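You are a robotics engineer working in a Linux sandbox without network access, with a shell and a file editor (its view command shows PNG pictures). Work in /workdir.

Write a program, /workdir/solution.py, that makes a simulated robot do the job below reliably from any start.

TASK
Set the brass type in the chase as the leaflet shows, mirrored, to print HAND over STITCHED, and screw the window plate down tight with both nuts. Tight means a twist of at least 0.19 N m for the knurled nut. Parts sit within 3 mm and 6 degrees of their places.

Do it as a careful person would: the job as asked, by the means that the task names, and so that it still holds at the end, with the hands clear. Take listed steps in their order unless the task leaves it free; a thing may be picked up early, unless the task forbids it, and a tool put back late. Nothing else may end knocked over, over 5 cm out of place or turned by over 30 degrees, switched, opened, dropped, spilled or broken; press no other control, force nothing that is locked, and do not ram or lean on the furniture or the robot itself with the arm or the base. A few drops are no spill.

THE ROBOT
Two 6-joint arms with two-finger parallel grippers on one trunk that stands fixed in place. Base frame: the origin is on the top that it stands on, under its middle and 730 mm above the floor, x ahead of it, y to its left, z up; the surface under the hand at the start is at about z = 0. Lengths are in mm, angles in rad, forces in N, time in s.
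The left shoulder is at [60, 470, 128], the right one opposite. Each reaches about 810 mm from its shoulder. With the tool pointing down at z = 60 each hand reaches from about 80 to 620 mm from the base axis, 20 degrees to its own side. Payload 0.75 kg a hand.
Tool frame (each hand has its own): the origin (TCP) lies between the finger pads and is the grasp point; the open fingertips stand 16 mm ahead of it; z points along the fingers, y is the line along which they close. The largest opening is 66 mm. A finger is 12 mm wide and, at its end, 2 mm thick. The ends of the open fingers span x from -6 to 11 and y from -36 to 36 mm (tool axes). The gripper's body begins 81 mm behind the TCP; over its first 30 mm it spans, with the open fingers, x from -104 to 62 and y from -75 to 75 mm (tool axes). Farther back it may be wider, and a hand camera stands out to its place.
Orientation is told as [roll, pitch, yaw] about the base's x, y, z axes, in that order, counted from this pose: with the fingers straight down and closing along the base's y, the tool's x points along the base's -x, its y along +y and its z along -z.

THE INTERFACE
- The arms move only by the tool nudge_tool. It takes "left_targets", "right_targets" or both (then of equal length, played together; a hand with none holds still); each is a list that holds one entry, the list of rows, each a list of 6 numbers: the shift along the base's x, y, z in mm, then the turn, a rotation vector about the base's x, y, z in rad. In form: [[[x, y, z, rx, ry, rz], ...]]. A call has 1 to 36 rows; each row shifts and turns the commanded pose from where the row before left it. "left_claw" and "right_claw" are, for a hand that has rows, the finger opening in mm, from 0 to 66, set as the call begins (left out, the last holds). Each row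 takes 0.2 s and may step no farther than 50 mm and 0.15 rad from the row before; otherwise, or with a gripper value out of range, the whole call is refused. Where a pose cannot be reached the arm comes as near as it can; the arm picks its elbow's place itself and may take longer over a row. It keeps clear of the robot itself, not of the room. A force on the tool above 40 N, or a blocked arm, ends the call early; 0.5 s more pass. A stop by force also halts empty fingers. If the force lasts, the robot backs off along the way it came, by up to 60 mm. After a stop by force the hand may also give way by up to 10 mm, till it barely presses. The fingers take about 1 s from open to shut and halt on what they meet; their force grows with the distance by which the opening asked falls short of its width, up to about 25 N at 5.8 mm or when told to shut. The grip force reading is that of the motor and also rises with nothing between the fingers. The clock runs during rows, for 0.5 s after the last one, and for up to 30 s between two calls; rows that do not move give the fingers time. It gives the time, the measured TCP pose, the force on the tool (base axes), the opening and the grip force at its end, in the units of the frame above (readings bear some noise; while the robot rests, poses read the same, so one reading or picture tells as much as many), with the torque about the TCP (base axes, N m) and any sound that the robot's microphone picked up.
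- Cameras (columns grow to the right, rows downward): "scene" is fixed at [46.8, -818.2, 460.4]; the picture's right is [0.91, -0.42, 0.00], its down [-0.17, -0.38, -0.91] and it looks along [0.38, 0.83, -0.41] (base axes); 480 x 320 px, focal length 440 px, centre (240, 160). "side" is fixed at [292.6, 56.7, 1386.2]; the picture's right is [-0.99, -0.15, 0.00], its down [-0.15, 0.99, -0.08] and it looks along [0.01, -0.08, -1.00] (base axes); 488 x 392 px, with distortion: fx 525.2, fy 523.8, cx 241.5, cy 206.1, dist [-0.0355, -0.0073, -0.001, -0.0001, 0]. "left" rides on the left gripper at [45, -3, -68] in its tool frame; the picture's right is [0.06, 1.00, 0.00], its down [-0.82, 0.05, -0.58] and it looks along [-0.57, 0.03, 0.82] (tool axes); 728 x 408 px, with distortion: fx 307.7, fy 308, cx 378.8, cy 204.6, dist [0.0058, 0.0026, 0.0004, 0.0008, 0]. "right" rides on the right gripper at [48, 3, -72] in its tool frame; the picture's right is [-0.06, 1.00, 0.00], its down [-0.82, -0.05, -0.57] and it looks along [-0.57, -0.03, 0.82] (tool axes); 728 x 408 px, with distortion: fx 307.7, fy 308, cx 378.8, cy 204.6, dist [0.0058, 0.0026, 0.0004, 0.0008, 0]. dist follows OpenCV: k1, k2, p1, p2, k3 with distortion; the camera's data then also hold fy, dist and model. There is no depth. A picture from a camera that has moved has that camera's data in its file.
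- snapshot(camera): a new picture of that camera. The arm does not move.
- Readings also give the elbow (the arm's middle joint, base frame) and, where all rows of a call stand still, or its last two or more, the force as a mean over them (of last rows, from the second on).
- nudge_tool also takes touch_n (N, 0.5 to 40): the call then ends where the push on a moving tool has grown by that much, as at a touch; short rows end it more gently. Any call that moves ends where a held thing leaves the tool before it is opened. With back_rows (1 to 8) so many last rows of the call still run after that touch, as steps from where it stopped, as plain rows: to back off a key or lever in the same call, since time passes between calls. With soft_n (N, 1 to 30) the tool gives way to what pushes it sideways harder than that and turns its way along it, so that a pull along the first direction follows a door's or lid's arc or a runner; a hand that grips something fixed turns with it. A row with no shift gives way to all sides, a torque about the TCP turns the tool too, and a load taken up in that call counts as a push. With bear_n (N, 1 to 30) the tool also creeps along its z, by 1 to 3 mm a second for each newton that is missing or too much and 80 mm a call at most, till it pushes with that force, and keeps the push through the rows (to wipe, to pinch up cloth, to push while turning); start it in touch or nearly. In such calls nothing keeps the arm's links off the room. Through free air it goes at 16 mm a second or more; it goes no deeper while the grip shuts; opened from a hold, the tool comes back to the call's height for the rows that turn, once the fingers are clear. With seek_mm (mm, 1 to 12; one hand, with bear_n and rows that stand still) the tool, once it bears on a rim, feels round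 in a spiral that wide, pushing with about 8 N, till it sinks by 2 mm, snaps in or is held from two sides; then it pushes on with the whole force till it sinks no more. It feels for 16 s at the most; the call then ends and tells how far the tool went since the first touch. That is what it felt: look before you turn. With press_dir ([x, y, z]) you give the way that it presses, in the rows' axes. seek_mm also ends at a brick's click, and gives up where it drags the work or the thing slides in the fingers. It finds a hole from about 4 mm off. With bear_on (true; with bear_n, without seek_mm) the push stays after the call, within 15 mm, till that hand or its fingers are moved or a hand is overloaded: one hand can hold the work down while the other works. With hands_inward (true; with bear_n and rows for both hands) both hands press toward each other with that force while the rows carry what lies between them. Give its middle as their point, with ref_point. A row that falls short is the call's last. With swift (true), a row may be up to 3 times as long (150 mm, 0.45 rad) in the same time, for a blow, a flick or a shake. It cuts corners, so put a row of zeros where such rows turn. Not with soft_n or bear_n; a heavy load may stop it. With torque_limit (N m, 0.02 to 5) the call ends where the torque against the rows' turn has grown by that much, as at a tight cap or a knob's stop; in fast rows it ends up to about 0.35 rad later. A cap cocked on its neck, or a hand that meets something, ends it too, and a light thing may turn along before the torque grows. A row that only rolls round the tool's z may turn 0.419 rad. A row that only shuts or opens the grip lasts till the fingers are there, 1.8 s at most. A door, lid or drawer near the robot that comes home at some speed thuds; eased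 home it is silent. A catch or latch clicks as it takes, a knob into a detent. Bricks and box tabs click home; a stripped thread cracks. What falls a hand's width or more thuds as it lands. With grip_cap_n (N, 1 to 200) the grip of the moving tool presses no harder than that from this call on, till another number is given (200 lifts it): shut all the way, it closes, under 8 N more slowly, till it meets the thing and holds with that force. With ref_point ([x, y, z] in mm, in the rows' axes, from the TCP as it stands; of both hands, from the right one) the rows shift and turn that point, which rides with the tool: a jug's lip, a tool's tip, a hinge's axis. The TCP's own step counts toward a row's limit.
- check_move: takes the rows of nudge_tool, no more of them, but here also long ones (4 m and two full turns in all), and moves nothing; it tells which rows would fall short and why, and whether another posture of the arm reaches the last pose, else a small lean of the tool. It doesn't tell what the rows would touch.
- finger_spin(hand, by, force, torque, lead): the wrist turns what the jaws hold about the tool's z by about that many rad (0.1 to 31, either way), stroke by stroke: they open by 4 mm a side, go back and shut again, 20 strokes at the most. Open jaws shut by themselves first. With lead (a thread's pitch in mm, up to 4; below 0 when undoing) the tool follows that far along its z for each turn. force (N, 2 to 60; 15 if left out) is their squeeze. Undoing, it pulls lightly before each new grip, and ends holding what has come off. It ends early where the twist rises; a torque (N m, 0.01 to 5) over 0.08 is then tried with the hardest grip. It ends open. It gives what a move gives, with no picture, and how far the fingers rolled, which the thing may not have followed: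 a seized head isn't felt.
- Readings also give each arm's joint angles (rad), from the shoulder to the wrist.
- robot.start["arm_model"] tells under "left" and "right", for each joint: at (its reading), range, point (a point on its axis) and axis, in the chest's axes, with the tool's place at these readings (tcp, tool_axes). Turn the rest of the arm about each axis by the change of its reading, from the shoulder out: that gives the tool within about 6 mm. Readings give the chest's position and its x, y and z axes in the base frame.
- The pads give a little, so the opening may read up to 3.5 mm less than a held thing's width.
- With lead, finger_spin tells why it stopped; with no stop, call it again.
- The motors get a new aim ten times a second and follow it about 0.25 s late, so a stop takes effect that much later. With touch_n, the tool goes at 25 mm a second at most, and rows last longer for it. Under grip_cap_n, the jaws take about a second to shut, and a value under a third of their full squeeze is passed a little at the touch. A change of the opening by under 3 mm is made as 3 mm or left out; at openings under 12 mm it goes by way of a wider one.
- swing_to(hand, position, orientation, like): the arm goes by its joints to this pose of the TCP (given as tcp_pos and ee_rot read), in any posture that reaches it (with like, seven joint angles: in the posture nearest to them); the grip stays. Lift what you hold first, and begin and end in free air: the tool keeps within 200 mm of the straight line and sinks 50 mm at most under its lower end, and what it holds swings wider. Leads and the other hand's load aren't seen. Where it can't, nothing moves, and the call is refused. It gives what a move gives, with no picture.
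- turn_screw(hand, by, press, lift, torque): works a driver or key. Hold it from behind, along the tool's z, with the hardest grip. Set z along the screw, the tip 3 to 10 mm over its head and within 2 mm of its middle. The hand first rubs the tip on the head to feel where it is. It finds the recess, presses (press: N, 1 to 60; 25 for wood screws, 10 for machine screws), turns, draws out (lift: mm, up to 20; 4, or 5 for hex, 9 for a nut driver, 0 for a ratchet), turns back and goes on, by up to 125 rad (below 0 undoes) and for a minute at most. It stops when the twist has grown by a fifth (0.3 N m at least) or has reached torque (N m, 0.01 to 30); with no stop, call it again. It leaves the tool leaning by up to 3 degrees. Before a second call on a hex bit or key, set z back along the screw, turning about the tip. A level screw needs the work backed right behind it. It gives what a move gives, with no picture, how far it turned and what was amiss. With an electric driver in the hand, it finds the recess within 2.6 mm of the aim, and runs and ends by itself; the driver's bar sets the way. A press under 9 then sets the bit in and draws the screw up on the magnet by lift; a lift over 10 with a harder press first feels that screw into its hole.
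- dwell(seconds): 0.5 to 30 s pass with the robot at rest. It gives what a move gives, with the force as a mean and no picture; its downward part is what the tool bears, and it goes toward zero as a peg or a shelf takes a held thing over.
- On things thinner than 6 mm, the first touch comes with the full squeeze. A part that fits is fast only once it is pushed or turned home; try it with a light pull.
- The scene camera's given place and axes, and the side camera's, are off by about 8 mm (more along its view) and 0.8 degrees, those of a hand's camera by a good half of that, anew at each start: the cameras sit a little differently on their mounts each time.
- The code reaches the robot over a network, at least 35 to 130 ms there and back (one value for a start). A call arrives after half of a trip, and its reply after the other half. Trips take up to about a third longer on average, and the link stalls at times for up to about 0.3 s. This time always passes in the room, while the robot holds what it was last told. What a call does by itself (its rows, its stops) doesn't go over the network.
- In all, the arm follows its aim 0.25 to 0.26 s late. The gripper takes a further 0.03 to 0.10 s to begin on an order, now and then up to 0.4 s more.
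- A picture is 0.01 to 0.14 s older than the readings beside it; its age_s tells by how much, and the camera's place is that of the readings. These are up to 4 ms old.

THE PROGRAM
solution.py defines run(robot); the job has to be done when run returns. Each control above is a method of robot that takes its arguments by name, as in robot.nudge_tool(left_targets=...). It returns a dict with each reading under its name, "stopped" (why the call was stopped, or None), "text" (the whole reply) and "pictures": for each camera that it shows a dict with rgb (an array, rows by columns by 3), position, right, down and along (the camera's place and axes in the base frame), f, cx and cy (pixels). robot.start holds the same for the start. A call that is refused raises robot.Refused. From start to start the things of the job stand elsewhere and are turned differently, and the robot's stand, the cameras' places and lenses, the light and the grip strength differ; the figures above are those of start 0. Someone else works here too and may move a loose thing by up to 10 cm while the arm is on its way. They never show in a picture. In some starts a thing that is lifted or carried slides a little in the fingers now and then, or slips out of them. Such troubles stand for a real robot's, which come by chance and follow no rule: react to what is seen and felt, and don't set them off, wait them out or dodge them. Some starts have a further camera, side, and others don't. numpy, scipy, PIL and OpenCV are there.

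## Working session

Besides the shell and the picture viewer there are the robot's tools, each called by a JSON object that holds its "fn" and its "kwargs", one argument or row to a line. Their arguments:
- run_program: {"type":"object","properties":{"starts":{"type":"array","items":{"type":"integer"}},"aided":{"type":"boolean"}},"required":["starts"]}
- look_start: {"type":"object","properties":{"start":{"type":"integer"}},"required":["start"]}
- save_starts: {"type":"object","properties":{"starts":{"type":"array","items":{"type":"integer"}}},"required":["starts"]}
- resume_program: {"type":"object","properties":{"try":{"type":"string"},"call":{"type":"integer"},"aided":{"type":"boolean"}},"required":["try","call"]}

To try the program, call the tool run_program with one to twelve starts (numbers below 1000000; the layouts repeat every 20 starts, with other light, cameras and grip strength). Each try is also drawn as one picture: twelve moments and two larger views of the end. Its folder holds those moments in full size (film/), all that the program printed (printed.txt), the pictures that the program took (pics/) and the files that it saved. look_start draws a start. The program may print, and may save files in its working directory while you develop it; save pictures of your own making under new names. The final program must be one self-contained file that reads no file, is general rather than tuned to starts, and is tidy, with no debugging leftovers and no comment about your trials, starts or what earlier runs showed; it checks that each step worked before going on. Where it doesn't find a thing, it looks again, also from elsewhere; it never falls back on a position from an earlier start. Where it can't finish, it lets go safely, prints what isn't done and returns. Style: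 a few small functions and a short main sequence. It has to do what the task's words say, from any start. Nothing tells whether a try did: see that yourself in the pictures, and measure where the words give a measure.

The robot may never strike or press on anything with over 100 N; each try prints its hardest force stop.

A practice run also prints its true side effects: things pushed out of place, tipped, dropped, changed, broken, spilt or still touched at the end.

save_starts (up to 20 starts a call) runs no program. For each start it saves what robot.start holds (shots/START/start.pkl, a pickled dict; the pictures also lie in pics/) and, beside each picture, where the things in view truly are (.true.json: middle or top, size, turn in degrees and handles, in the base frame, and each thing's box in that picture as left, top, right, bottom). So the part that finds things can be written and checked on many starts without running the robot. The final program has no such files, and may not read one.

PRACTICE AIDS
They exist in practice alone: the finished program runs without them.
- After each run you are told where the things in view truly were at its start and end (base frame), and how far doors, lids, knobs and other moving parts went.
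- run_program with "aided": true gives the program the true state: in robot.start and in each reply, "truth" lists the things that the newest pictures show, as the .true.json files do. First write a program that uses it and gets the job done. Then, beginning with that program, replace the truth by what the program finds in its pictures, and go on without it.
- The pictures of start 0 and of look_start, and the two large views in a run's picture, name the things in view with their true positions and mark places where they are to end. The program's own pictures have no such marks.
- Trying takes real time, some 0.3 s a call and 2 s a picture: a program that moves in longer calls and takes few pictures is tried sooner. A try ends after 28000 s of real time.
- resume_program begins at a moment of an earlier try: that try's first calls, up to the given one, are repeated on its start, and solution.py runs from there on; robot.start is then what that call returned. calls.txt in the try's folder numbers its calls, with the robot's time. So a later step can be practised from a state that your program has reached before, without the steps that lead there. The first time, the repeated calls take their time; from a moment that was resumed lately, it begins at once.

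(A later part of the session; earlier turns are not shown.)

```bash
cd /workdir && cat src/j_set.py src/k_clamp.py src/w_main.py log.py x4.py
```

```text
# ---------------------------------------------------------------- setting the parts

def watch_chase(bench, reach, others=()):
    """Bring the chase's pose and the hold up to date from one picture."""
    arm, shape = bench.arm, CHASES[bench.count]
    view = watch_held(arm, [(shape, bench.chase)] * (reach < 12)) if arm.held else arm.look()
    others = [(HELD[arm.held.thing.name], arm.held.thing.pose)] if arm.held else others
    for wider in (reach, max(reach, 12), 33)[:1 + 2 * (reach < 33)]:
        pose, share, count = locate(view, shape, bench.chase, wider, others)
        if share > 0.5 and count > 60:
            bench.chase = pose
            return view
    raise ChaseLost("the chase is not where it was")


def offset(bench, seat, pose):
    """How far a pose is from the seat: along and about the seat's axes."""
    return between(np.eye(4), inv(bench.chase @ seat) @ pose)


def over(bench, seat, x, y, z, tilt=0.0, dip=0.0, yaw=0.0):
    """The hand's pose with the held part this far from its seat, its far edge tilted down and its left end dipped."""
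    return bench.chase @ seat @ upright(x, y, z, yaw) @ turn([-tilt, -dip, 0]) @ bench.arm.held.hold


def approach(bench, seat, place):
    bench.arm.travel(over(bench, seat, *place))
    watch_chase(bench, 33)


def hover(bench, seat, place, within):
    """Bring the held part to a place just over its seat, by sight."""
    arm, blocked = bench.arm, 0
    for reach in (8, 2, 2, 2, 2):
        arm.go(over(bench, seat, *place), pace=12)
        arm.settle(over(bench, seat, *place), min(within), 2)
        blocked += offset(bench, seat, arm.pose @ inv(arm.held.hold))[2] > place[2] + 7
        if blocked == 2:
            raise Trouble("something lies in the way")
        watch_chase(bench, reach)
        if (abs(offset(bench, seat, arm.held.thing.pose)[:3] - place[:3]) < within).all():
            break


def set_block(bench, seat):
    """Lower the block with one edge of its foot first, sweep it into the corner of the slot, then stand it straight."""
    arm, name = bench.arm, PARTS[bench.count]
    approach(bench, seat, (-7, -3, 46, 0.12))
    for firm in (0, 1.5, 3):
        hover(bench, seat, (-5.5, -3, 10.5, 0.12), (2.5, 2, 4.5))
        if not fit_to_set(name, arm.held.hold, 2.5):
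            break
        arm.go(over(bench, seat, -5, -3, 3, 0.12), pace=4)
        steps = [(2 + firm, -3, 2.5, 0.12), (1 + firm, -3, 0, 0.12), (1 + firm, 3 + firm, -1, 0.12), (1 + firm, 0.5, -1.5)]
        for farther in (3, 4.5, 0):
            for step in steps:
                arm.push(over(bench, seat, *step), pace=3)
            watch_chase(bench, 2)
            off = offset(bench, seat, arm.held.thing.pose)
            if off[0] > -1.3 or off[2] > 2.6:
                break
            steps = [(farther + firm, 0, -0.5)]
        if (abs(off) < (2.5, 1.5, 2.6, .06, .1, .08)).all():
            let_go(arm, 23)
            return True
        arm.go(shift(z=12) @ arm.pose, pace=6)
    return False


def set_plate(bench, seat):
    """Hook the far window over its row, then rock the plate level so that the near row and the studs pass too."""
    arm, slant = bench.arm, (0.17, 0.015)
    approach(bench, seat, (0, 0, 45))
    for firm in (3, 5, 4):
        hover(bench, seat, (-2.5, 2.5, 24, *slant), (1.5, 1.5, 4))
        arm.go(over(bench, seat, -2.5, 2.5, 17.5, *slant), pace=4)
        steps = [(-2.5, 2.5, 13.5, *slant), (-2.5, -1 - firm, 11.5, *slant), (1 + firm, -firm, 10.5, *slant), (0, firm, 9.5, 0.17),
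                 (0, firm, 8.5, 0.06), (0, -firm, 7.5, 0.06), (0, -firm, 6), (0, firm, 4), (0, 0, -1)]
        for _ in range(3):
            arm.push(*[over(bench, seat, *step) for step in steps], pace=3)
            watch_chase(bench, 2)
            x, y, z = offset(bench, seat, arm.held.thing.pose)[:3]
            if z < 5:
                let_go(arm, 66)
                return True
            steps = [(firm * np.cos(a), firm * np.sin(a), z - 4, 0, 0, 0.012 * np.sin(2.5 * a)) for a in np.arange(13)]
            steps.append((0, 0, z - 7))
        arm.go(shift(z=12) @ arm.pose, pace=6)
    return False


WOUND, UNWOUND, ON_TIP = -2.9, 2.95, 6.3  # the last joint at the ends of a stroke; a loose nut's height over its seat
WIDE = 37  # the opening round a nut


def across(bench, seat):
    """The nut's seat, turned so that a hand over it looks across the chase with most of a stroke before it."""
    seats = [seat @ turn(Z * side * PI / 2) for side in (-1, 1)]
    return max(seats, key=lambda seat: wrap(bench.arm.winding(bench.chase @ seat) + 0.25))


def start_nut(bench, seat):
    """Press the nut lightly on its stud, and slide it about till the stud's tip takes it."""
    arm, aim = bench.arm, np.zeros(2)
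    seat = across(bench, seat) @ turn(-Z * heading(arm.held.hold))
    approach(bench, seat, (0, 0, 45))
    hover(bench, seat, (0, 0, 11.5), (1.2, 1.2, 2.5))
    arm.go(over(bench, seat, 0, 0, 8), pace=2)
    for _ in range(6):
        arm.push(over(bench, seat, *aim, 5), pace=1.5)
        watch_chase(bench, 2)
        off = offset(bench, seat, arm.held.thing.pose)
        if norm(off[:2]) < 0.9 and off[2] < ON_TIP + 1.2:
            arm.relax()
            arm.grip(WIDE)
            arm.held = None
            return True
        aim = 0.6 * aim - off[:2] - 0.5 * unit(off[:2])
    arm.go(shift(z=12) @ arm.pose, pace=6)
    return False


def surround_nut(bench, seat, height, aside=0.0):
    """Bring the open fingers round the nut on its stud, clear of the plate; the nut's height over its seat."""
    arm = bench.arm
    roll_open(arm, arm.winding(bench.chase @ seat))
    for _ in range(10):
        view = watch_chase(bench, 8, [(MOUNTED[NUT], bench.chase @ seat @ shift(z=height))])
        pose, share, _ = fit(view, MOUNTED[NUT], bench.chase @ seat @ shift(z=height), [1, 1, 2, .02, .02, .0002],
                             [(CHASES[bench.count], bench.chase)], (8, 4, 2, 2))
        height = offset(bench, seat, pose)[2] if share > 0.6 else height
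        hand = bench.chase @ seat @ shift(aside, 0, 14.9 + 0.35 * height)
        off = abs(between(np.eye(4), inv(hand) @ arm.pose))
        if (off < (2.2, 2.5, 1.3 + 0.2 * height, .035, .035, .2)).all():
            arm.relax(hand)
            return height
        if off[1] > 4.5 and off[2] > 4 + height or off[1] > 9:
            arm.go(arm.pose @ shift(z=max(0, 20 - off[2])), hand @ shift(z=20), pace=12)
        else:
            arm.go(hand, pace=8)
            arm.settle(hand, 1.3)
    raise Trouble("the fingers do not get round the nut")


def roll_open(arm, angle):
    if arm.roll(angle - arm.winding(), torque_limit=0.12):
        raise Trouble("the open fingers have met something")


def grip_nut(bench, seat, force):
    bench.arm.grip(0, grip_cap_n=force)
    if bench.arm.opening < 15:
        bench.on_stud = False
        bench.things.append(Thing(NUT, bench.chase @ seat))
        raise Trouble("the nut is not on its stud")


def screw_down(bench, seat):
    """Run the nut down with a light grip, stroke by stroke, and tighten it with the hardest."""
    arm, seat, height = bench.arm, across(bench, seat), ON_TIP
    if norm(offset(bench, seat, arm.pose)[:3]) > 35:
        arm.travel(bench.chase @ seat @ shift(z=HOVER), WIDE)
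        watch_chase(bench, 33)
    for _ in range(20):
        high = height > 2.2
        height = surround_nut(bench, seat, height, 0 if high else 1.5)
        if high and height > 2:
            roll_open(arm, UNWOUND)
            grip_nut(bench, seat, 8)
            arm.roll(WOUND - UNWOUND, torque_limit=0.1)
            tight, height = False, height - 0.9
        else:
            grip_nut(bench, seat, FULL)
            tight = tighten(arm)
        arm.grip(WIDE, grip_cap_n=FULL)
        if tight:
            arm.go(arm.pose @ shift(z=18), arm.pose @ shift(z=HOVER), pace=14)
            return True
    return False


def tighten(arm):
    """One stroke in short steps; whether the twist has risen well over that of a tight nut and stayed there."""
    twists = []
    while arm.winding() > WOUND + 0.3 and arm.opening > 21 and sum(twist > 0.25 for twist in twists) < 4:
        arm.roll(-0.3 if twists and twists[-1] < 0.1 else -0.06)
        twists.append(arm.reply[arm.hand + "_moment"][2])
    arm.relax()
    return sum(twist > 0.25 for twist in twists) >= 4


# ---------------------------------------------------------------- the job

def title(name):
    return {BLANK: "blank", "*": "lozenge", UNREAD: "block", NUT: NUT, PLATE: PLATE}.get(name, name + " block")


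def seated(bench, thing):
    """Whether the thing is the next part and sits in its place, or is a nut on its stud."""
    name, seat = PARTS[bench.count], SEATS[bench.count]
    limits = (4, 4, 10, .2, .2, 4) if name == NUT else (3, 2.5, 3, .09, .09, .09)
    return thing.name == name and any((abs(offset(bench, seat, twin.pose)) < limits).all() for twin in twins(thing))


def in_place(bench):
    """Whether the part just let go of shows in its seat. If not, it is noted as a loose thing there."""
    view = watch_chase(bench, 8)
    thing = Thing(PARTS[bench.count], bench.chase @ SEATS[bench.count], 2)
    pose, share, _ = fit(view, SHAPES[thing.name], thing.pose, [2, 2, 2, .02, .02, .04], bench.under(thing))
    if share > 0.55 and seated(bench, thing._replace(pose=pose)):
        return True
    bench.things.append(thing)
    return False


def ready(bench):
    """Whether the hand holds the next part so that it can put it in."""
    name, seat, held = PARTS[bench.count], SEATS[bench.count], bench.arm.held
    return (held.direct and held.thing.name == name and fit_to_set(name, held.hold, 2.5)
            and effort(bench.arm, over(bench, seat, 0, 0, 0)) < np.inf)


def attempt(bench):
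    """Fetch the next part and put it in, or else put it on the mat for a better grip; whether it is mounted."""
    name, seat = PARTS[bench.count], SEATS[bench.count]
    if not (bench.arm.held or bench.on_stud):
        grip = find(bench, name, seat)
        if not seated(bench, grip.thing):
            pick(bench, grip)
        else:
            bench.forget(*[thing for thing in bench.things if apart(thing, grip.thing) < 5])
            if name != NUT:
                return True
            bench.on_stud = True
    if bench.arm.held:
        if not (ready(bench) and {PLATE: set_plate, NUT: start_nut}.get(name, set_block)(bench, seat)):
            put_aside(bench, seat)
            return False
        bench.on_stud = name == NUT
    return screw_down(bench, seat) if bench.on_stud else in_place(bench)


def mount(bench):
    """Mount the next part, beginning again after trouble."""
    trouble, bench.failed, bench.on_stud = None, [], False
    for _ in range(14):
        try:
            if trouble:
                regain(bench)
            if isinstance(trouble, ChaseLost):
                bench.find_chase()
            trouble = None
            if attempt(bench):
                bench.count += 1
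                return
        except (Trouble, bench.arm.robot.Refused) as error:
            trouble = error
    raise Unfinished(f"the {title(PARTS[bench.count])} could not be put in")


def prepare(bench):
    """Calibrate the cameras and find the things."""
    for _ in range(3):
        try:
            for arm in bench.arms:
                arm.calibrate()
            return bench.survey()
        except (Trouble, bench.arms[0].robot.Refused):
            bench.use(None)
    raise Unfinished("the chase was not found")


def retire(bench):
    """Put down whatever is held, and take the hands clear."""
    for _ in range(3):
        try:
            if bench.arm:
                regain(bench)
                if bench.arm.held:
                    put_aside(bench, SEATS[bench.count])
            return bench.use(None)
        except (Trouble, Unfinished, bench.arm.robot.Refused):
            pass


def run(robot):
    bench = Bench(robot)
    try:
        prepare(bench)
        while bench.count < len(PARTS):
            mount(bench)
        print("The type is set and both nuts are tight.")
    except Unfinished as reason:
        print(f"Not done: {reason}. Still to mount: {', '.join(title(name) for name in PARTS[bench.count:])}.")
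    finally:
        retire(bench)


import pickle as _pk, time as _time, sys as _sys, traceback as _tb
np.set_printoptions(precision=1, suppress=True, linewidth=190)
READS,  LOG, _S = [], [], dict(t=0, calls=0)
import builtins as _bi
_F = []
def print(*a, **k):
    if not _F: _F.append(open("trace.txt", "w"))
    _bi.print(*a, file=_F[0], flush=True)
    if str(a[0]).startswith(("END", "Not done", "The type", "RESULT")): _bi.print(*a)
def d6(a, b):
    m = inv(a) @ b
    return np.r_[m[:3, 3], np.degrees(rotvec(m))]
def _p(t): return "%s%s %s %.2f" % (t.name, "" if stands(t) else "~%.1f" % t.pose[2, 2], np.r_[middle_of(t), np.degrees(heading(t.pose))].round().astype(int), t.quality)
def _logged_look(self):
    reply = self.robot.snapshot(camera=self.hand)
    pic, t = reply["pictures"][self.hand], reply.get("truth") or []
    t = t["things"] if isinstance(t, dict) else t
    if _S["bench"].count >= 16 and _S.get("truth"):
        for x in t:
            if "plate" in x["name"] or "nut" in x["name"]: print("        TRUE", *[v for k, v in x.items() if k != "box"])
    v = self.view(pic).hide_fingers(self.opening)
    f = _sys._getframe(1)
    while f.f_code.co_name in ("watch_held", "watch_chase", "w", "hover"): f = f.f_back
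    LOG.append(dict(pic={**pic, "rgb": cv2.imencode(".png", pic["rgb"])[1]}, hand=v.hand, mount=self.mount, op=self.opening, h=self.hand, tag=f.f_code.co_name, t=self.reply["time"],
                    chase=_S["bench"].chase, count=_S["bench"].count, truth=t, held=self.held and (self.held.thing.name, self.held.hold)))
    v.n = len(LOG) - 1
    return v
Arm.look = _logged_look
_read = Arm.read
def _logged_read(self, reply):
    _S["t"] = reply["time"]; _S["calls"] += 1; _read(self, reply)
    if hasattr(self, "aim"): READS.append((reply["time"], self.hand, self.joints, self.solve(self.aim, self.joints), reply[self.hand + "_wrist_force"], reply[self.hand + "_moment"], self.forward(self.joints)[1], self.opening, _sys._getframe(2).f_code.co_name))
Arm.read = _logged_read
_binit = Bench.__init__
def _init(self, robot):
    _S["bench"] = self; _binit(self, robot)
Bench.__init__ = _init
def _wrap(name, before=None, after=None, space=None):
    space = space or globals()
    f = space[name] if isinstance(space, dict) else getattr(space, name)
    def w(*a, **k):
        if before: print(before(*a, **k))
        r = f(*a, **k)
        if after:
            t = after(r, *a, **k)
            if t: print(t)
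        return r
    if isinstance(space, dict): space[name] = w
    else: setattr(space, name, w)
def _state(b):
    return dict(chase=b.chase, count=b.count, things=[t._replace(view=None)[:3] for t in b.things], free=b.free, green=b.green, mounts=[a.mount for a in b.arms], t=_S["t"], n=len(LOG))
STATES = []
def _mount(b):
    name = PARTS[b.count]; _S["seat"] = SEATS[b.count]; STATES.append(_state(b))
    return "== %s %d  t=%.0f view %d real %.0f cpu %.0f" % (name, b.count, _S["t"], len(LOG), _time.time() - _T0, _time.process_time())
_wrap("mount", _mount)
_wrap("survey", None, lambda r, b: "survey chase %s free %d\n  " % (None if b.chase is None else d6(np.eye(4), b.chase), b.free.sum()) + "\n  ".join(map(_p, b.things)), Bench)
_wrap("search_for", lambda b, n, near: "  SEARCH %s near %s view %d" % (n, near, len(LOG)), None, Bench)
_wrap("sight", None, lambda r, b, h, g: "  sight v%d %s -> %s" % (len(LOG) - 1, _p(h), r and _p(r)))
_wrap("choose_grip", None, lambda r, b, t, *a: None if r else "  NO GRIP " + _p(t))
_wrap("pick", lambda b, g: "  pick %s cost %.2f direct %d lean %s op %.0f x %s z %s" % (g.arm.hand, g.cost, g.direct, g.lean and round(g.lean, 2), g.opening, *((g.thing.pose @ g.hold)[:3, [0, 2]].T * 10)),
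      lambda r, b, g: "   held v%d op %.1f off %s" % (len(LOG) - 1, g.arm.opening, d6(g.hold, g.arm.held.hold)))
_wrap("put_aside", None, lambda r, b, s: "  ASIDE v%d %s" % (len(LOG) - 1, _p(b.things[-1])))
_fit = fit
def fit(*a, **k):
    r = _fit(*a, **k); _S["fitpose"] = r[0]; _S["q"] = _S.get("q", [])[-3:] + [r[1:]]; return r
_wrap("watch_chase", None, lambda r, b, reach, o=(): "    v%d %s q %.2f %.2f/%d C %s F %s" % (len(LOG) - 1, b.arm.held and d6(b.chase @ _S["seat"], b.arm.held.thing.pose), b.arm.held.thing.quality if b.arm.held else 0, *_S["q"][-1], d6(np.eye(4), b.chase)[[0, 1, 2, 5]], np.array(b.arm.reply[b.arm.hand + "_wrist_force"]).round().astype(int)))
_wrap("in_place", None, lambda r, b: "   IN PLACE %s %s q %.2f/%d" % (r, d6(b.chase @ _S["seat"], _S["fitpose"]), *_S["q"][-1]))
def _roll(r, a, angle, *k, **kk):
    f = _sys._getframe(2).f_code.co_name; _S.setdefault("tw", [])
    if f == "tighten": _S["tw"].append("%.2f:%.2f" % (a.winding(), a.reply[a.hand + "_moment"][2]))
    if r: return "     ROLL STOP %s %.2f j6 %.2f op %.1f %s" % (f, angle, a.joints[5], a.opening, r[:70])
    if f == "screw_down": return "     stroke op %.1f" % a.opening
_wrap("roll", None, _roll, Arm)
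def _tight(r, a):
    t, _S["tw"] = _S["tw"], []
    if r: _S.setdefault("nutarm", []).append(a)
    return "     TIGHTEN %s op %.1f %s" % (r, a.opening, " ".join(t))
_wrap("tighten", None, _tight)
_wrap("surround_nut", None, lambda r, b, s, h, a=0: "   NUT v%d h %.1f -> %.1f fit %s q %.2f/%d hand %s" % (len(LOG) - 1, h, r, d6(b.chase @ s, _S["fitpose"]), *_S["q"][-1], d6(b.chase @ s, b.arm.pose)))
_wrap("regain", lambda b: "   TROUBLE %s" % (_sys._getframe(2).f_locals.get("trouble") or _sys._getframe(3).f_locals.get("trouble")))
_wrap("find_chase", lambda b: "  FIND CHASE", None, Bench)
_T0 = _time.time()
_run = run
def run(robot):
    try: globals().get("main", _run)(robot)
    except Exception: print("END", _tb.format_exc())
    finally:
        print("END t=%.0f calls %d views %d real %.0f cpu %.0f" % (_S["t"], _S["calls"], len(LOG), _time.time() - _T0, _time.process_time()))
        _pk.dump(LOG, open("log.pkl", "wb")); _pk.dump(READS, open("reads.pkl", "wb")); _pk.dump(STATES + [_state(_S["bench"])], open("states.pkl", "wb"))

def rescue(bench, thing):
    name = thing.name; trouble = None; bench.failed = []
    seat = _S["seat"] = SEATS[17] if name == NUT else SEATS[TYPE.index(name) if name in TYPE else 11]
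    name = NUT if name == NUT else "E" if name == UNREAD else name
    moves = 0
    for n in range(8):
        try:
            if trouble: regain(bench)
            trouble = None
            if not bench.arm.held:
                thing = min((t for t in bench.things if (t.name == NUT) == (name == NUT) and t.name != PLATE), key=lambda t: norm(middle_of(t)[:2] - middle_of(thing)[:2]))
                grip = close_in(bench, thing, name, seat)
                if grip is None:
                    near = min((t for t in bench.things if t.name != PLATE), key=lambda t: norm(middle_of(t)[:2] - middle_of(thing)[:2]))
                    if moves and stands(near) and norm(middle_of(near)[:2] - middle_of(thing)[:2]) < 40: return "ok(%s) %d/%d" % (near.name, moves, n)
                    return "LOST %d/%d" % (moves, n)
                thing = grip.thing
                if moves and grip.direct and stands(thing): return "ok %d/%d" % (moves, n)
                pick(bench, grip)
            put_aside(bench, seat); thing = bench.things[-1]; moves += 1
        except (Trouble, bench.arm.robot.Refused) as error:
            trouble = error
    return "FAILED %d" % moves

def main(robot):
    bench = Bench(robot); prepare(bench); out = []
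    plate = [t for t in bench.things if t.name == PLATE]
    for t in list(bench.things):
        if t.name == PLATE: continue
        m = middle_of(t)
        if plate and t.name == NUT and (abs(apply(inv(plate[0].pose), m)[:2]) < (135, 50)).all(): out.append("byplate"); continue
        off = (t.view.mat(np.c_[circle(22) + m[:2], np.full(20, m[2] - 8)]) > 0).sum() < 12
        hard = not stands(t) or min(norm(m[:2] - a.points[1, :2]) for a in bench.arms) < 190 or norm(m[:2]) < 120 or off and m[2] < 20
        if hard:
            print("== RESCUE", _p(t), "t=%.0f view %d" % (_S["t"], len(LOG))); STATES.append(_state(bench))
            out.append(_p(t) + " " + rescue(bench, t))
    print("RESULT", len(bench.things), out)
    retire(bench)
```

```bash
cd /workdir; ls runs | tail -30; cat p1.py; cat dev.py
```

```text
007_start1
008_start1
009_start1
009_start2
010_start2
011_start0
011_start3
012_start3
013_start3
014_start3
015_start3
016_start3
017_start3
018_start3
019_start3
020_start3
021_start3
022_start3
023_start3
024_start3
025_start3
026_start0
026_start2
027_start11
027_start12
027_start13
027_start2
027_start5
027_start7
028_start7
from dev import *
import types,sys
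def fake(s):
    st=pickle.load(open(f'shots/{s}/start.pkl','rb')); robot=types.SimpleNamespace(start=st,check_move=lambda **k:dict(text='every row is in reach')); b=Bench(robot)
    T={}
    import json
    for f in glob.glob(f'shots/{s}/pics/*.true.json'):
        for t in json.load(open(f))['things']: T[(t['name'],*t['centre'])]=t
    for t in T.values():
        P=upright(*t['centre'][:2],t['foot_top_z'][0],np.radians(t['yaw']))
        if 'chase' in t['name']: b.chase=shift(z=15)@P
        elif 'block' in t['name']:
            if t['tilt']: P=P@shift(-10,0,7.2)@turn(Y*PI/2)
            b.things.append(Thing(UNREAD if t['tilt'] else tname(t['name']),P,1))
    c=b.chase[:3,3] if s!=16 else np.array([350,50,30]); b.things.append(Thing(PLATE,upright(c[0]-100,c[1],29,-PI/2)))
    free=(SPOTS[:,0]>c[0]-140+38)&(SPOTS[:,0]<c[0]+190-38)&(abs(SPOTS[:,1]-c[1])<310)
    for pose,size in b.obstacles(Thing(NUT,shift(5000))): free&=norm(np.maximum(abs(apply(inv(pose),SPOTS+Z*10))-size,0)[:,:2])>38
    b.free=free; b.arm=b.arms[0]; return b
if __name__=='__main__':
  for s in eval(sys.argv[1]):
    b=fake(s); out=[]; t0=time.time()
    for i,name in enumerate(TYPE):
        c=[t for t in b.things if t.name==name] or [t for t in b.things if t.name==UNREAD]
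        if not c: out.append(name+':none'); b.count+=1; continue
        t=c[0]; txt=name+':'
        for k in range(4):
            g=choose_grip(b,t,SEATS[i]); b.forget(t)
            if g is None: txt+='NOGRIP'; break
            b.arm=g.arm; txt+='%s%d(%.1f)'%(g.arm.hand[0],np.degrees(np.arcsin(-g.hold[2,0])) if stands(t) else 99,g.cost)
            if g.direct and stands(t): break
            c,h,t=resting_place(b,g,SEATS[i])
            if t is None: txt+='NOROOM'; break
            if stands(t): t=t._replace(name=name)
            b.things.append(t)
        out.append(txt); b.count+=1
    print(s,b.chase[:2,3],'%.0fs'%(time.time()-t0),' '.join(out))
import glob,pickle,time
for _f in sorted(glob.glob('/workdir/src/[a-w]_*.py')): exec(compile(open(_f).read(),_f,'exec'))
np.set_printoptions(precision=2,suppress=True,linewidth=190)
def show(im): return np.clip(255*(np.maximum(im[...,::-1],0)/230.)**0.7,0,255).astype(np.uint8)
def draw(v,bodies,box=None,sc=4,others=()):
    if box is None:
        c=v.project(bodies[0][1][:3,3]).astype(int); box=(c[0]-45,c[1]-45,c[0]+45,c[1]+45)
    x0,y0,x1,y1=box; im=cv2.copyMakeBorder(show(v.rgb),300,300,300,300,0)[max(0,y0+300):y1+300,max(0,x0+300):x1+300]
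    if im.shape[:2]!=(y1-y0,x1-x0): im=np.zeros((y1-y0,x1-x0,3),np.uint8)
    im=cv2.resize(im,None,fx=sc,fy=sc,interpolation=cv2.INTER_CUBIC)
    for i,(sh,p) in enumerate(bodies):
        l,n,ch=expected_edges(v,sh,p,[b for j,b in enumerate(bodies) if j!=i]+list(others))
        for u,c in zip((v.project(apply(p,l))-[x0,y0]+.5)*sc-.5,ch): cv2.circle(im,tuple((u*16).astype(int)),16 if sc>1.5 else 8,[(255,255,0),(255,0,0),(0,255,255),(0,255,0),(0,0,255)][c],-1,cv2.LINE_AA,4)
    return im
def sheet(ims,cols,out='view/a.png'):
    ims=list(ims);H=max(i.shape[0] for i in ims);W=max(i.shape[1] for i in ims)
    ims=[cv2.copyMakeBorder(i,0,H-i.shape[0],0,W-i.shape[1],0) for i in ims]
    while len(ims)%cols: ims.append(ims[0]*0)
    cv2.imwrite(out,np.vstack([np.hstack(ims[i:i+cols]) for i in range(0,len(ims),cols)]))
def label(im,t): cv2.putText(im,str(t),(3,14),0,0.5,(255,255,255),3); cv2.putText(im,str(t),(3,14),0,0.5,(0,0,0),1); return im
def read_hand(r,h): return frame(Rotation.from_euler('xyz',r[h+'_ee_rot']).as_matrix(),r[h+'_tcp_pos'])
def old_views(s):
    L=pickle.load(open(f'runs/006_start{s}/log.pkl','rb')); st=L[0]['o']; out=[]; M={}
    given={h:inv(read_hand(st,h))@camera_pose(st['pictures'][h]) for h in HANDS}
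    for l in L:
        if l['kind']=='snap' and l['tag']=='op66':
            h=l['h']; p=l['o']['pictures'][h]; M[h],q=find_mount(View(p,camera_pose(p)@inv(given[h]),given[h]),l['rd'][h+'_opening'])
    for l in L:
        if l['kind']=='snap':
            h=l['h']; p=l['o']['pictures'][h]; v=View(p,camera_pose(p)@inv(given[h]),M[h]).hide_fingers(l['rd'][h+'_opening']); v.tag=l['tag']; v.h=h; out.append(v)
    return st,out,M
def tname(n): return '_' if 'blank' in n else '*' if 'loz' in n else n[7].upper()
def d6(a,b):
    m=inv(a)@b; return np.r_[m[:3,3],np.degrees(rotvec(m))]
class Views:
    def __init__(s,run): s.L=pickle.load(open(glob.glob(f'/workdir/runs/{run}*/log.pkl')[0],'rb'))
    def __len__(s): return len(s.L)
    def __getitem__(s,i):
        l=s.L[i]; v=View({**l['pic'],'rgb':cv2.imdecode(l['pic']['rgb'],1)},l['hand'],l['mount']).hide_fingers(l['op']); v.tag=l['tag']; v.h=l['h']; v.op=l['op']; v.l=l; return v
```

```bash
cd /workdir && for s in 2 7 13; do echo "=== $s"; cat runs/027_start$s/trace.txt | cut -c1-220; done
```

```text
=== 2
survey chase [240.4  46.6  28.   -2.2   2.1 -90.4] free 88
  nut~0.6 [  82  334    8 -176] 0.98
  H [178 391  25  33] 0.85
  ?~0.0 [194 421   0 121] 0.93
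  D [182 230  24  21] 0.88
  C [339 299  29  69] 0.92
  D [ 343  251   26 -168] 0.88
  H [ 372  174   24 -172] 0.90
  I [308  26  27 173] 0.90
  N [ 317 -108   29 -110] 0.97
  _ [344 120  13 137] 0.94
  A [232 294  24 101] 0.94
  nut~0.1 [ 126 -315   11  -95] 0.98
  T [ 307 -285   27    3] 0.89
  T [ 325 -228   24   40] 0.91
  S [ 368 -116   25 -176] 0.92
  * [ 270 -202   23   75] 0.93
  * [ 228 -189   21   57] 0.95
  _ [ 183 -162   17  -81] 0.95
  plate [139  46  38  90] 0.72
== RESCUE nut~0.6 [  82  334    8 -176] 0.98 t=37 view 20
  sight v20 nut~0.6 [  82  334    8 -176] 0.98 -> nut~0.6 [  86  339   14 -171] 0.88
  pick left cost 8.00 direct 1 lean None op 40 x [-9.4  0.9  3.2] z [ 2.6 -4.   8.8]
   TROUBLE stopped in row 1 (left hand): the force on the tool passed its limit at 41 N (the readings are from after the stop); the commanded pose is now the measured one
  sight v24 nut~0.6 [  86  339   14 -171] 0.88 -> nut~0.6 [  86  341   13 -178] 0.97
  sight v25 nut~0.6 [  86  341   13 -178] 0.97 -> None
== RESCUE H [178 391  25  33] 0.85 t=102 view 26
  sight v26 H [178 391  25  33] 0.85 -> H [ 181  391   25 -147] 0.91
  pick left cost 3.34 direct 0 lean None op 28 x [ 5.3 -8.4 -1.4] z [ 1.  -1.   9.9]
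   held v30 op 13.9 off [-1.7  0.1 -0.4 -0.5 -0.  -0.3]
  ASIDE v31 H [320  80  25 -90] 1.00
  sight v32 H [320  80  25 -90] 1.00 -> H [316  82  25 -90] 0.90
== RESCUE ?~0.0 [194 421   0 121] 0.93 t=140 view 33
  sight v33 _~0.0 [197 419   2  14] 0.89 -> ?~-0.0 [199 418   7 -93] 0.92
  pick left cost 4.96 direct 0 lean 0.0 op 32 x [ 9.8 -1.9 -0. ] z [ 0.   0.1 10. ]
   held v36 op 22.4 off [-2.5  0.3 -1.1 -0.   0.6 -0.6]
  ASIDE v37 ?~0.0 [320 160  22 -58] 1.00
  sight v38 ?~0.0 [320 160  22 -58] 1.00 -> ?~-0.1 [ 319  157   26 -127] 0.86
  pick left cost 1.44 direct 1 lean None op 28 x [ 7.5  4.1 -5.3] z [4.5 2.8 8.5]
   held v41 op 12.7 off [ 0.7  0.   1.3 -2.  -0.1 -1.8]
  ASIDE v44 ? [320 160  25 -57] 1.00
  sight v45 ? [320 160  25 -57] 1.00 -> E [310 161  26 -61] 0.89
== RESCUE nut~0.1 [ 126 -315   11  -95] 0.98 t=211 view 46
  sight v46 nut~0.1 [ 126 -315   11  -95] 0.98 -> nut~0.0 [ 133 -320    2 -140] 0.92
  pick right cost 2.05 direct 1 lean None op 40 x [ 0.5  9.4 -3.4] z [0.2 3.4 9.4]
   TROUBLE stopped in row 1 (right hand): the force on the tool passed its limit at 54 N (the readings are from after the stop); the commanded pose is now the measured one
  sight v47 nut~0.0 [ 133 -320    2 -140] 0.92 -> None
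RESULT 18 ['nut~0.6 [  82  334    8 -176] 0.98 LOST 0/1', 'H [178 391  25  33] 0.85 ok 1/1', '?~0.0 [194 421   0 121] 0.93 ok 2/2', 'nut~0.1 [ 126 -315   11  -95] 0.98 LOST 0/1']
   TROUBLE None
END t=235 calls 113 views 48 real 419 cpu 36
=== 7
survey chase [243.   56.7  28.6  -2.7   3.3 -87.4] free 91
  nut [102 275  37 115] 1.03
  H [209 226  26  44] 0.93
  ?~0.0 [165 425   3 176] 0.90
  A [327 264  31 -31] 0.94
  C [ 324  331   27 -133] 0.89
  E [345 371  25 172] 0.89
  I [352 235  22  11] 0.92
  D [ 305  167   23 -119] 0.87
  D [295 217  24  40] 0.92
  _~-0.2 [317 272  10 144] 0.66
  ?~-0.2 [ 316 -325   13  -70] 0.93
  T [ 375 -223   27   27] 0.79
  _ [356 -31  22 156] 0.95
  S [ 344 -155   24  124] 0.84
  N [363 -90  26 -76] 0.91
  T [ 183 -258   25  163] 0.86
  * [ 243 -191   23   -9] 0.90
  _ [ 208 -137   20  169] 0.91
  nut [ 56  12  14 126] 0.87
  plate [142  54  38  92] 0.88
== RESCUE ?~0.0 [165 425   3 176] 0.90 t=36 view 20
  NO GRIP ?~0.0 [165 425   3 176] 0.90
== RESCUE _~-0.2 [317 272  10 144] 0.66 t=36 view 20
  sight v20 _~-0.2 [317 272  10 144] 0.66 -> None
== RESCUE ?~-0.2 [ 316 -325   13  -70] 0.93 t=61 view 21
  sight v21 ?~-0.2 [ 316 -325   13  -70] 0.93 -> ?~-0.2 [ 327 -339    3  -72] 0.95
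  pick right cost 2.00 direct 1 lean None op 28 x [-8.1 -2.6 -5.3] z [-5.1 -1.6  8.5]
   TROUBLE the hand does not get to the block
  sight v28 ?~-0.2 [ 327 -339    3  -72] 0.95 -> ?~-0.2 [ 326 -332    8  -71] 0.89
  pick right cost 3.20 direct 0 lean 0.0 op 37 x [-3.1  9.5  0. ] z [-1.6 -0.5  9.9]
   held v31 op 22.0 off [0.7 0.1 0.1 1.3 0.8 0.2]
  ASIDE v32 ?~-0.0 [ 320  -80   25 -150] 1.00
  sight v33 ?~-0.0 [ 320  -80   25 -150] 1.00 -> ?~-0.2 [ 314  -82   23 -149] 0.96
  pick right cost 1.63 direct 1 lean None op 28 x [-4.4  7.2 -5.3] z [-2.7  4.6  8.5]
   held v40 op 14.0 off [-1.  -0.1 -0.9 -0.4  0.5 -0.8]
  ASIDE v41 ? [340  40  25 151] 1.00
  sight v42 ? [340  40  25 151] 1.00 -> * [325  46  28 157] 0.97
== RESCUE nut [ 56  12  14 126] 0.87 t=180 view 43
  NO GRIP nut [ 56  12  14 126] 0.87
RESULT 17 ['?~0.0 [165 425   3 176] 0.90 LOST 0/0', '_~-0.2 [317 272  10 144] 0.66 LOST 0/0', '?~-0.2 [ 316 -325   13  -70] 0.93 ok(*) 2/3', 'nut [ 56  12  14 126] 0.87 LOST 0/0']
   TROUBLE None
END t=195 calls 105 views 43 real 358 cpu 34
=== 13
survey chase [259.2  99.8  20.3   1.8   6.9 -88.2] free 135
  nut~0.6 [ 91 352  13 179] 0.97
  I [201 243  12  58] 0.94
  H [250 237  21  20] 0.93
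  E [256 421  27  57] 0.86
  C [310 405  26 109] 0.85
  D [363 247  19  53] 0.95
  H [ 342  307   24 -163] 0.91
  A [355 411  24 146] 0.89
  D [349  75  20  27] 0.91
  _ [363 130  17  72] 0.97
  N [386 -24   5 164] 0.88
  * [328 465   8 105] 0.69
  _ [383   3  16 160] 0.70
  _ [382 283  19  53] 0.72
  ?~-1.0 [ 304 -317   13  167] 0.94
  ?~-0.0 [ 334 -305   12    1] 0.93
  * [ 233 -293   30  159] 0.85
  S [ 239 -159   22  180] 0.92
  T [ 363 -222   22   17] 0.87
  _ [ 387 -154   20 -102] 0.96
  nut [75 20  0  4] 1.01
  plate [156  97  30  90] 0.74
== RESCUE nut~0.6 [ 91 352  13 179] 0.97 t=39 view 20
  NO GRIP nut~0.6 [ 91 352  13 179] 0.97
== RESCUE * [328 465   8 105] 0.69 t=39 view 20
  sight v20 * [328 465   8 105] 0.69 -> None
== RESCUE _ [383   3  16 160] 0.70 t=68 view 21
  sight v21 _ [383   3  16 160] 0.70 -> None
== RESCUE ?~-1.0 [ 304 -317   13  167] 0.94 t=75 view 22
   TROUBLE it found no way there; nothing moved
  sight v22 ?~-1.0 [ 304 -317   13  167] 0.94 -> ?~-1.0 [ 291 -332    8  -11] 0.97
  pick right cost 3.12 direct 0 lean 0.0 op 28 x [-9.8  2.   0. ] z [-0. -0. 10.]
   held v26 op 16.1 off [-1.   0.  -1.5 -0.2 -0.   0. ]
  ASIDE v29 ?~-1.0 [ 340  -20   26 -120] 1.00
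  sight v30 ?~-1.0 [ 340  -20   26 -120] 1.00 -> ?~-1.0 [ 342  -21   24 -120] 0.95
  pick right cost 3.05 direct 0 lean 0.0 op 28 x [ 4.9  8.7 -0. ] z [-0.4  0.2 10. ]
   held v34 op 16.6 off [-0.8  0.1 -0.5  0.4  0.2  0.1]
  ASIDE v35 ?~-1.0 [ 220  -80   26 -120] 1.00
  sight v36 ?~-1.0 [ 220  -80   26 -120] 1.00 -> ?~-1.0 [219 -82  19  58] 0.93
  pick right cost 4.94 direct 1 lean None op 28 x [ 4.6  7.2 -5.3] z [2.8 4.5 8.5]
   TROUBLE the block is not where it was
  sight v40 ?~-1.0 [219 -82  19  58] 0.93 -> ?~-1.0 [211 -75  29  60] 0.91
  sight v41 ?~-1.0 [211 -75  29  60] 0.91 -> ?~-1.0 [ 221  -77   27 -121] 0.94
  sight v42 ?~-1.0 [ 221  -77   27 -121] 0.94 -> ?~-0.1 [ 213  -73   26 -121] 0.95
  pick right cost 3.55 direct 0 lean 0.35 op 37 x [-4.7 -8.1 -3.4] z [-2.2 -2.7  9.4]
   held v47 op 17.0 off [ 1.8  0.2 -0.6 -4.6  3.7 -2.5]
  ASIDE v50 ?~-0.1 [ 220 -100   25  121] 1.00
  sight v51 ?~-0.1 [ 220 -100   25  121] 1.00 -> ?~-1.0 [ 225 -113   12  109] 0.92
  sight v52 ?~-1.0 [ 225 -113   12  109] 0.92 -> ?~-1.0 [ 227 -107   24  -69] 0.94
  pick right cost 3.07 direct 0 lean 0.0 op 28 x [-3.6  9.3  0. ] z [-0.5 -0.2 10. ]
   held v55 op 16.6 off [-1.9  0.2 -0.5 -0.2  1.   0.3]
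  ASIDE v56 ?~-1.0 [ 340  -40   26 -120] 1.00
  sight v57 ?~-1.0 [ 340  -40   26 -120] 1.00 -> ?~-1.0 [344 -41  24  59] 0.96
  pick right cost 3.05 direct 0 lean 0.0 op 28 x [ 5.1  8.6 -0. ] z [-0.4  0.2 10. ]
   held v62 op 16.6 off [-1.3  0.1 -0.8  0.1  0.3 -0.1]
  ASIDE v64 ?~-1.0 [340 -20  26  60] 1.00
  sight v65 ?~-1.0 [340 -20  26  60] 1.00 -> ?~-1.0 [344 -23  24  60] 0.95
  pick right cost 3.04 direct 0 lean 0.0 op 28 x [5.  8.7 0. ] z [-0.3  0.2 10. ]
   held v69 op 16.3 off [-1.5  0.1 -0.9  0.6  0.4 -0.1]
  ASIDE v71 ?~-1.0 [340 -20  26  60] 1.00
== RESCUE ?~-0.0 [ 334 -305   12    1] 0.93 t=336 view 72
  sight v72 ?~-0.1 [ 327 -306    6   32] 0.91 -> _~-0.0 [ 320 -315    1    3] 0.86
  pick right cost 1.34 direct 1 lean None op 28 x [ 0.3 -8.5 -5.3] z [-0.3 -5.3  8.5]
   TROUBLE the blank is not where it was
  sight v77 _~-0.0 [ 320 -315    1    3] 0.86 -> _~-0.1 [ 319 -314   -1   44] 0.85
  pick right cost 3.46 direct 1 lean None op 28 x [ 0.3 -8.5 -5.3] z [-0.5 -5.3  8.5]
   held v81 op 18.9 off [-0.5  0.   0.9  1.5  2.3  2.9]
  ASIDE v84 _ [180 -60  25  87] 1.00
  sight v85 _ [180 -60  25  87] 1.00 -> None
== RESCUE nut [75 20  0  4] 1.01 t=398 view 86
  sight v86 nut [75 20  0  4] 1.01 -> nut [76 21  3  1] 1.00
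  pick right cost 3.47 direct 0 lean None op 40 x [ 9.4  0.5 -3.5] z [ 3.5 -0.8  9.3]
   held v92 op 24.2 off [ 0.4 -0.1 -0.9  0.2 -0.1  0.1]
  ASIDE v93 nut [260 -80  19  90] 1.00
  sight v94 nut [260 -80  19  90] 1.00 -> nut [264 -82  20   2] 1.00
RESULT 20 ['nut~0.6 [ 91 352  13 179] 0.97 LOST 0/0', '* [328 465   8 105] 0.69 LOST 0/0', '_ [383   3  16 160] 0.70 LOST 0/0', '?~-1.0 [ 304 -317   13  167] 0.94 FAILED 6', '?~-0.0 [ 334 -305   12    1] 0.93 ok(T) 1/2',
   TROUBLE None
END t=445 calls 232 views 95 real 723 cpu 64
```

```bash
cd /workdir && cat v2.py v4.py; ./py v2.py 027_start2 "[20,21,22,23,24,25]" 2 408 1
```

```text
from dev import *
import sys
V=Views(sys.argv[1]); idx=eval(sys.argv[2]); cols=int(sys.argv[3]); y1=int(sys.argv[4]) if len(sys.argv)>4 else 408; sc=float(sys.argv[5]) if len(sys.argv)>5 else 1
x0,x1=(int(sys.argv[6]),int(sys.argv[7])) if len(sys.argv)>6 else (0,728)
sheet([label(cv2.resize(show(V[i].rgb)[:y1,x0:x1],None,fx=sc,fy=sc,interpolation=cv2.INTER_AREA if sc<1 else cv2.INTER_CUBIC),f'{i} {V.L[i]["tag"]}') for i in idx],cols)
from dev import *
import sys
# v4.py cols scale run:idx,idx ... (crop x 200..560,y 0..260)
cols,sc=int(sys.argv[1]),float(sys.argv[2]); ims=[]
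for a in sys.argv[3:]:
    r,idx=a.split(':'); V=Views(r)
    for i in eval('['+idx+']'): ims.append(label(cv2.resize(show(V[i].rgb)[:240,230:530],None,fx=sc,fy=sc,interpolation=cv2.INTER_CUBIC),f'{r[-2:]} {i} {V.L[i]["tag"]}'))
sheet(ims,cols)
```

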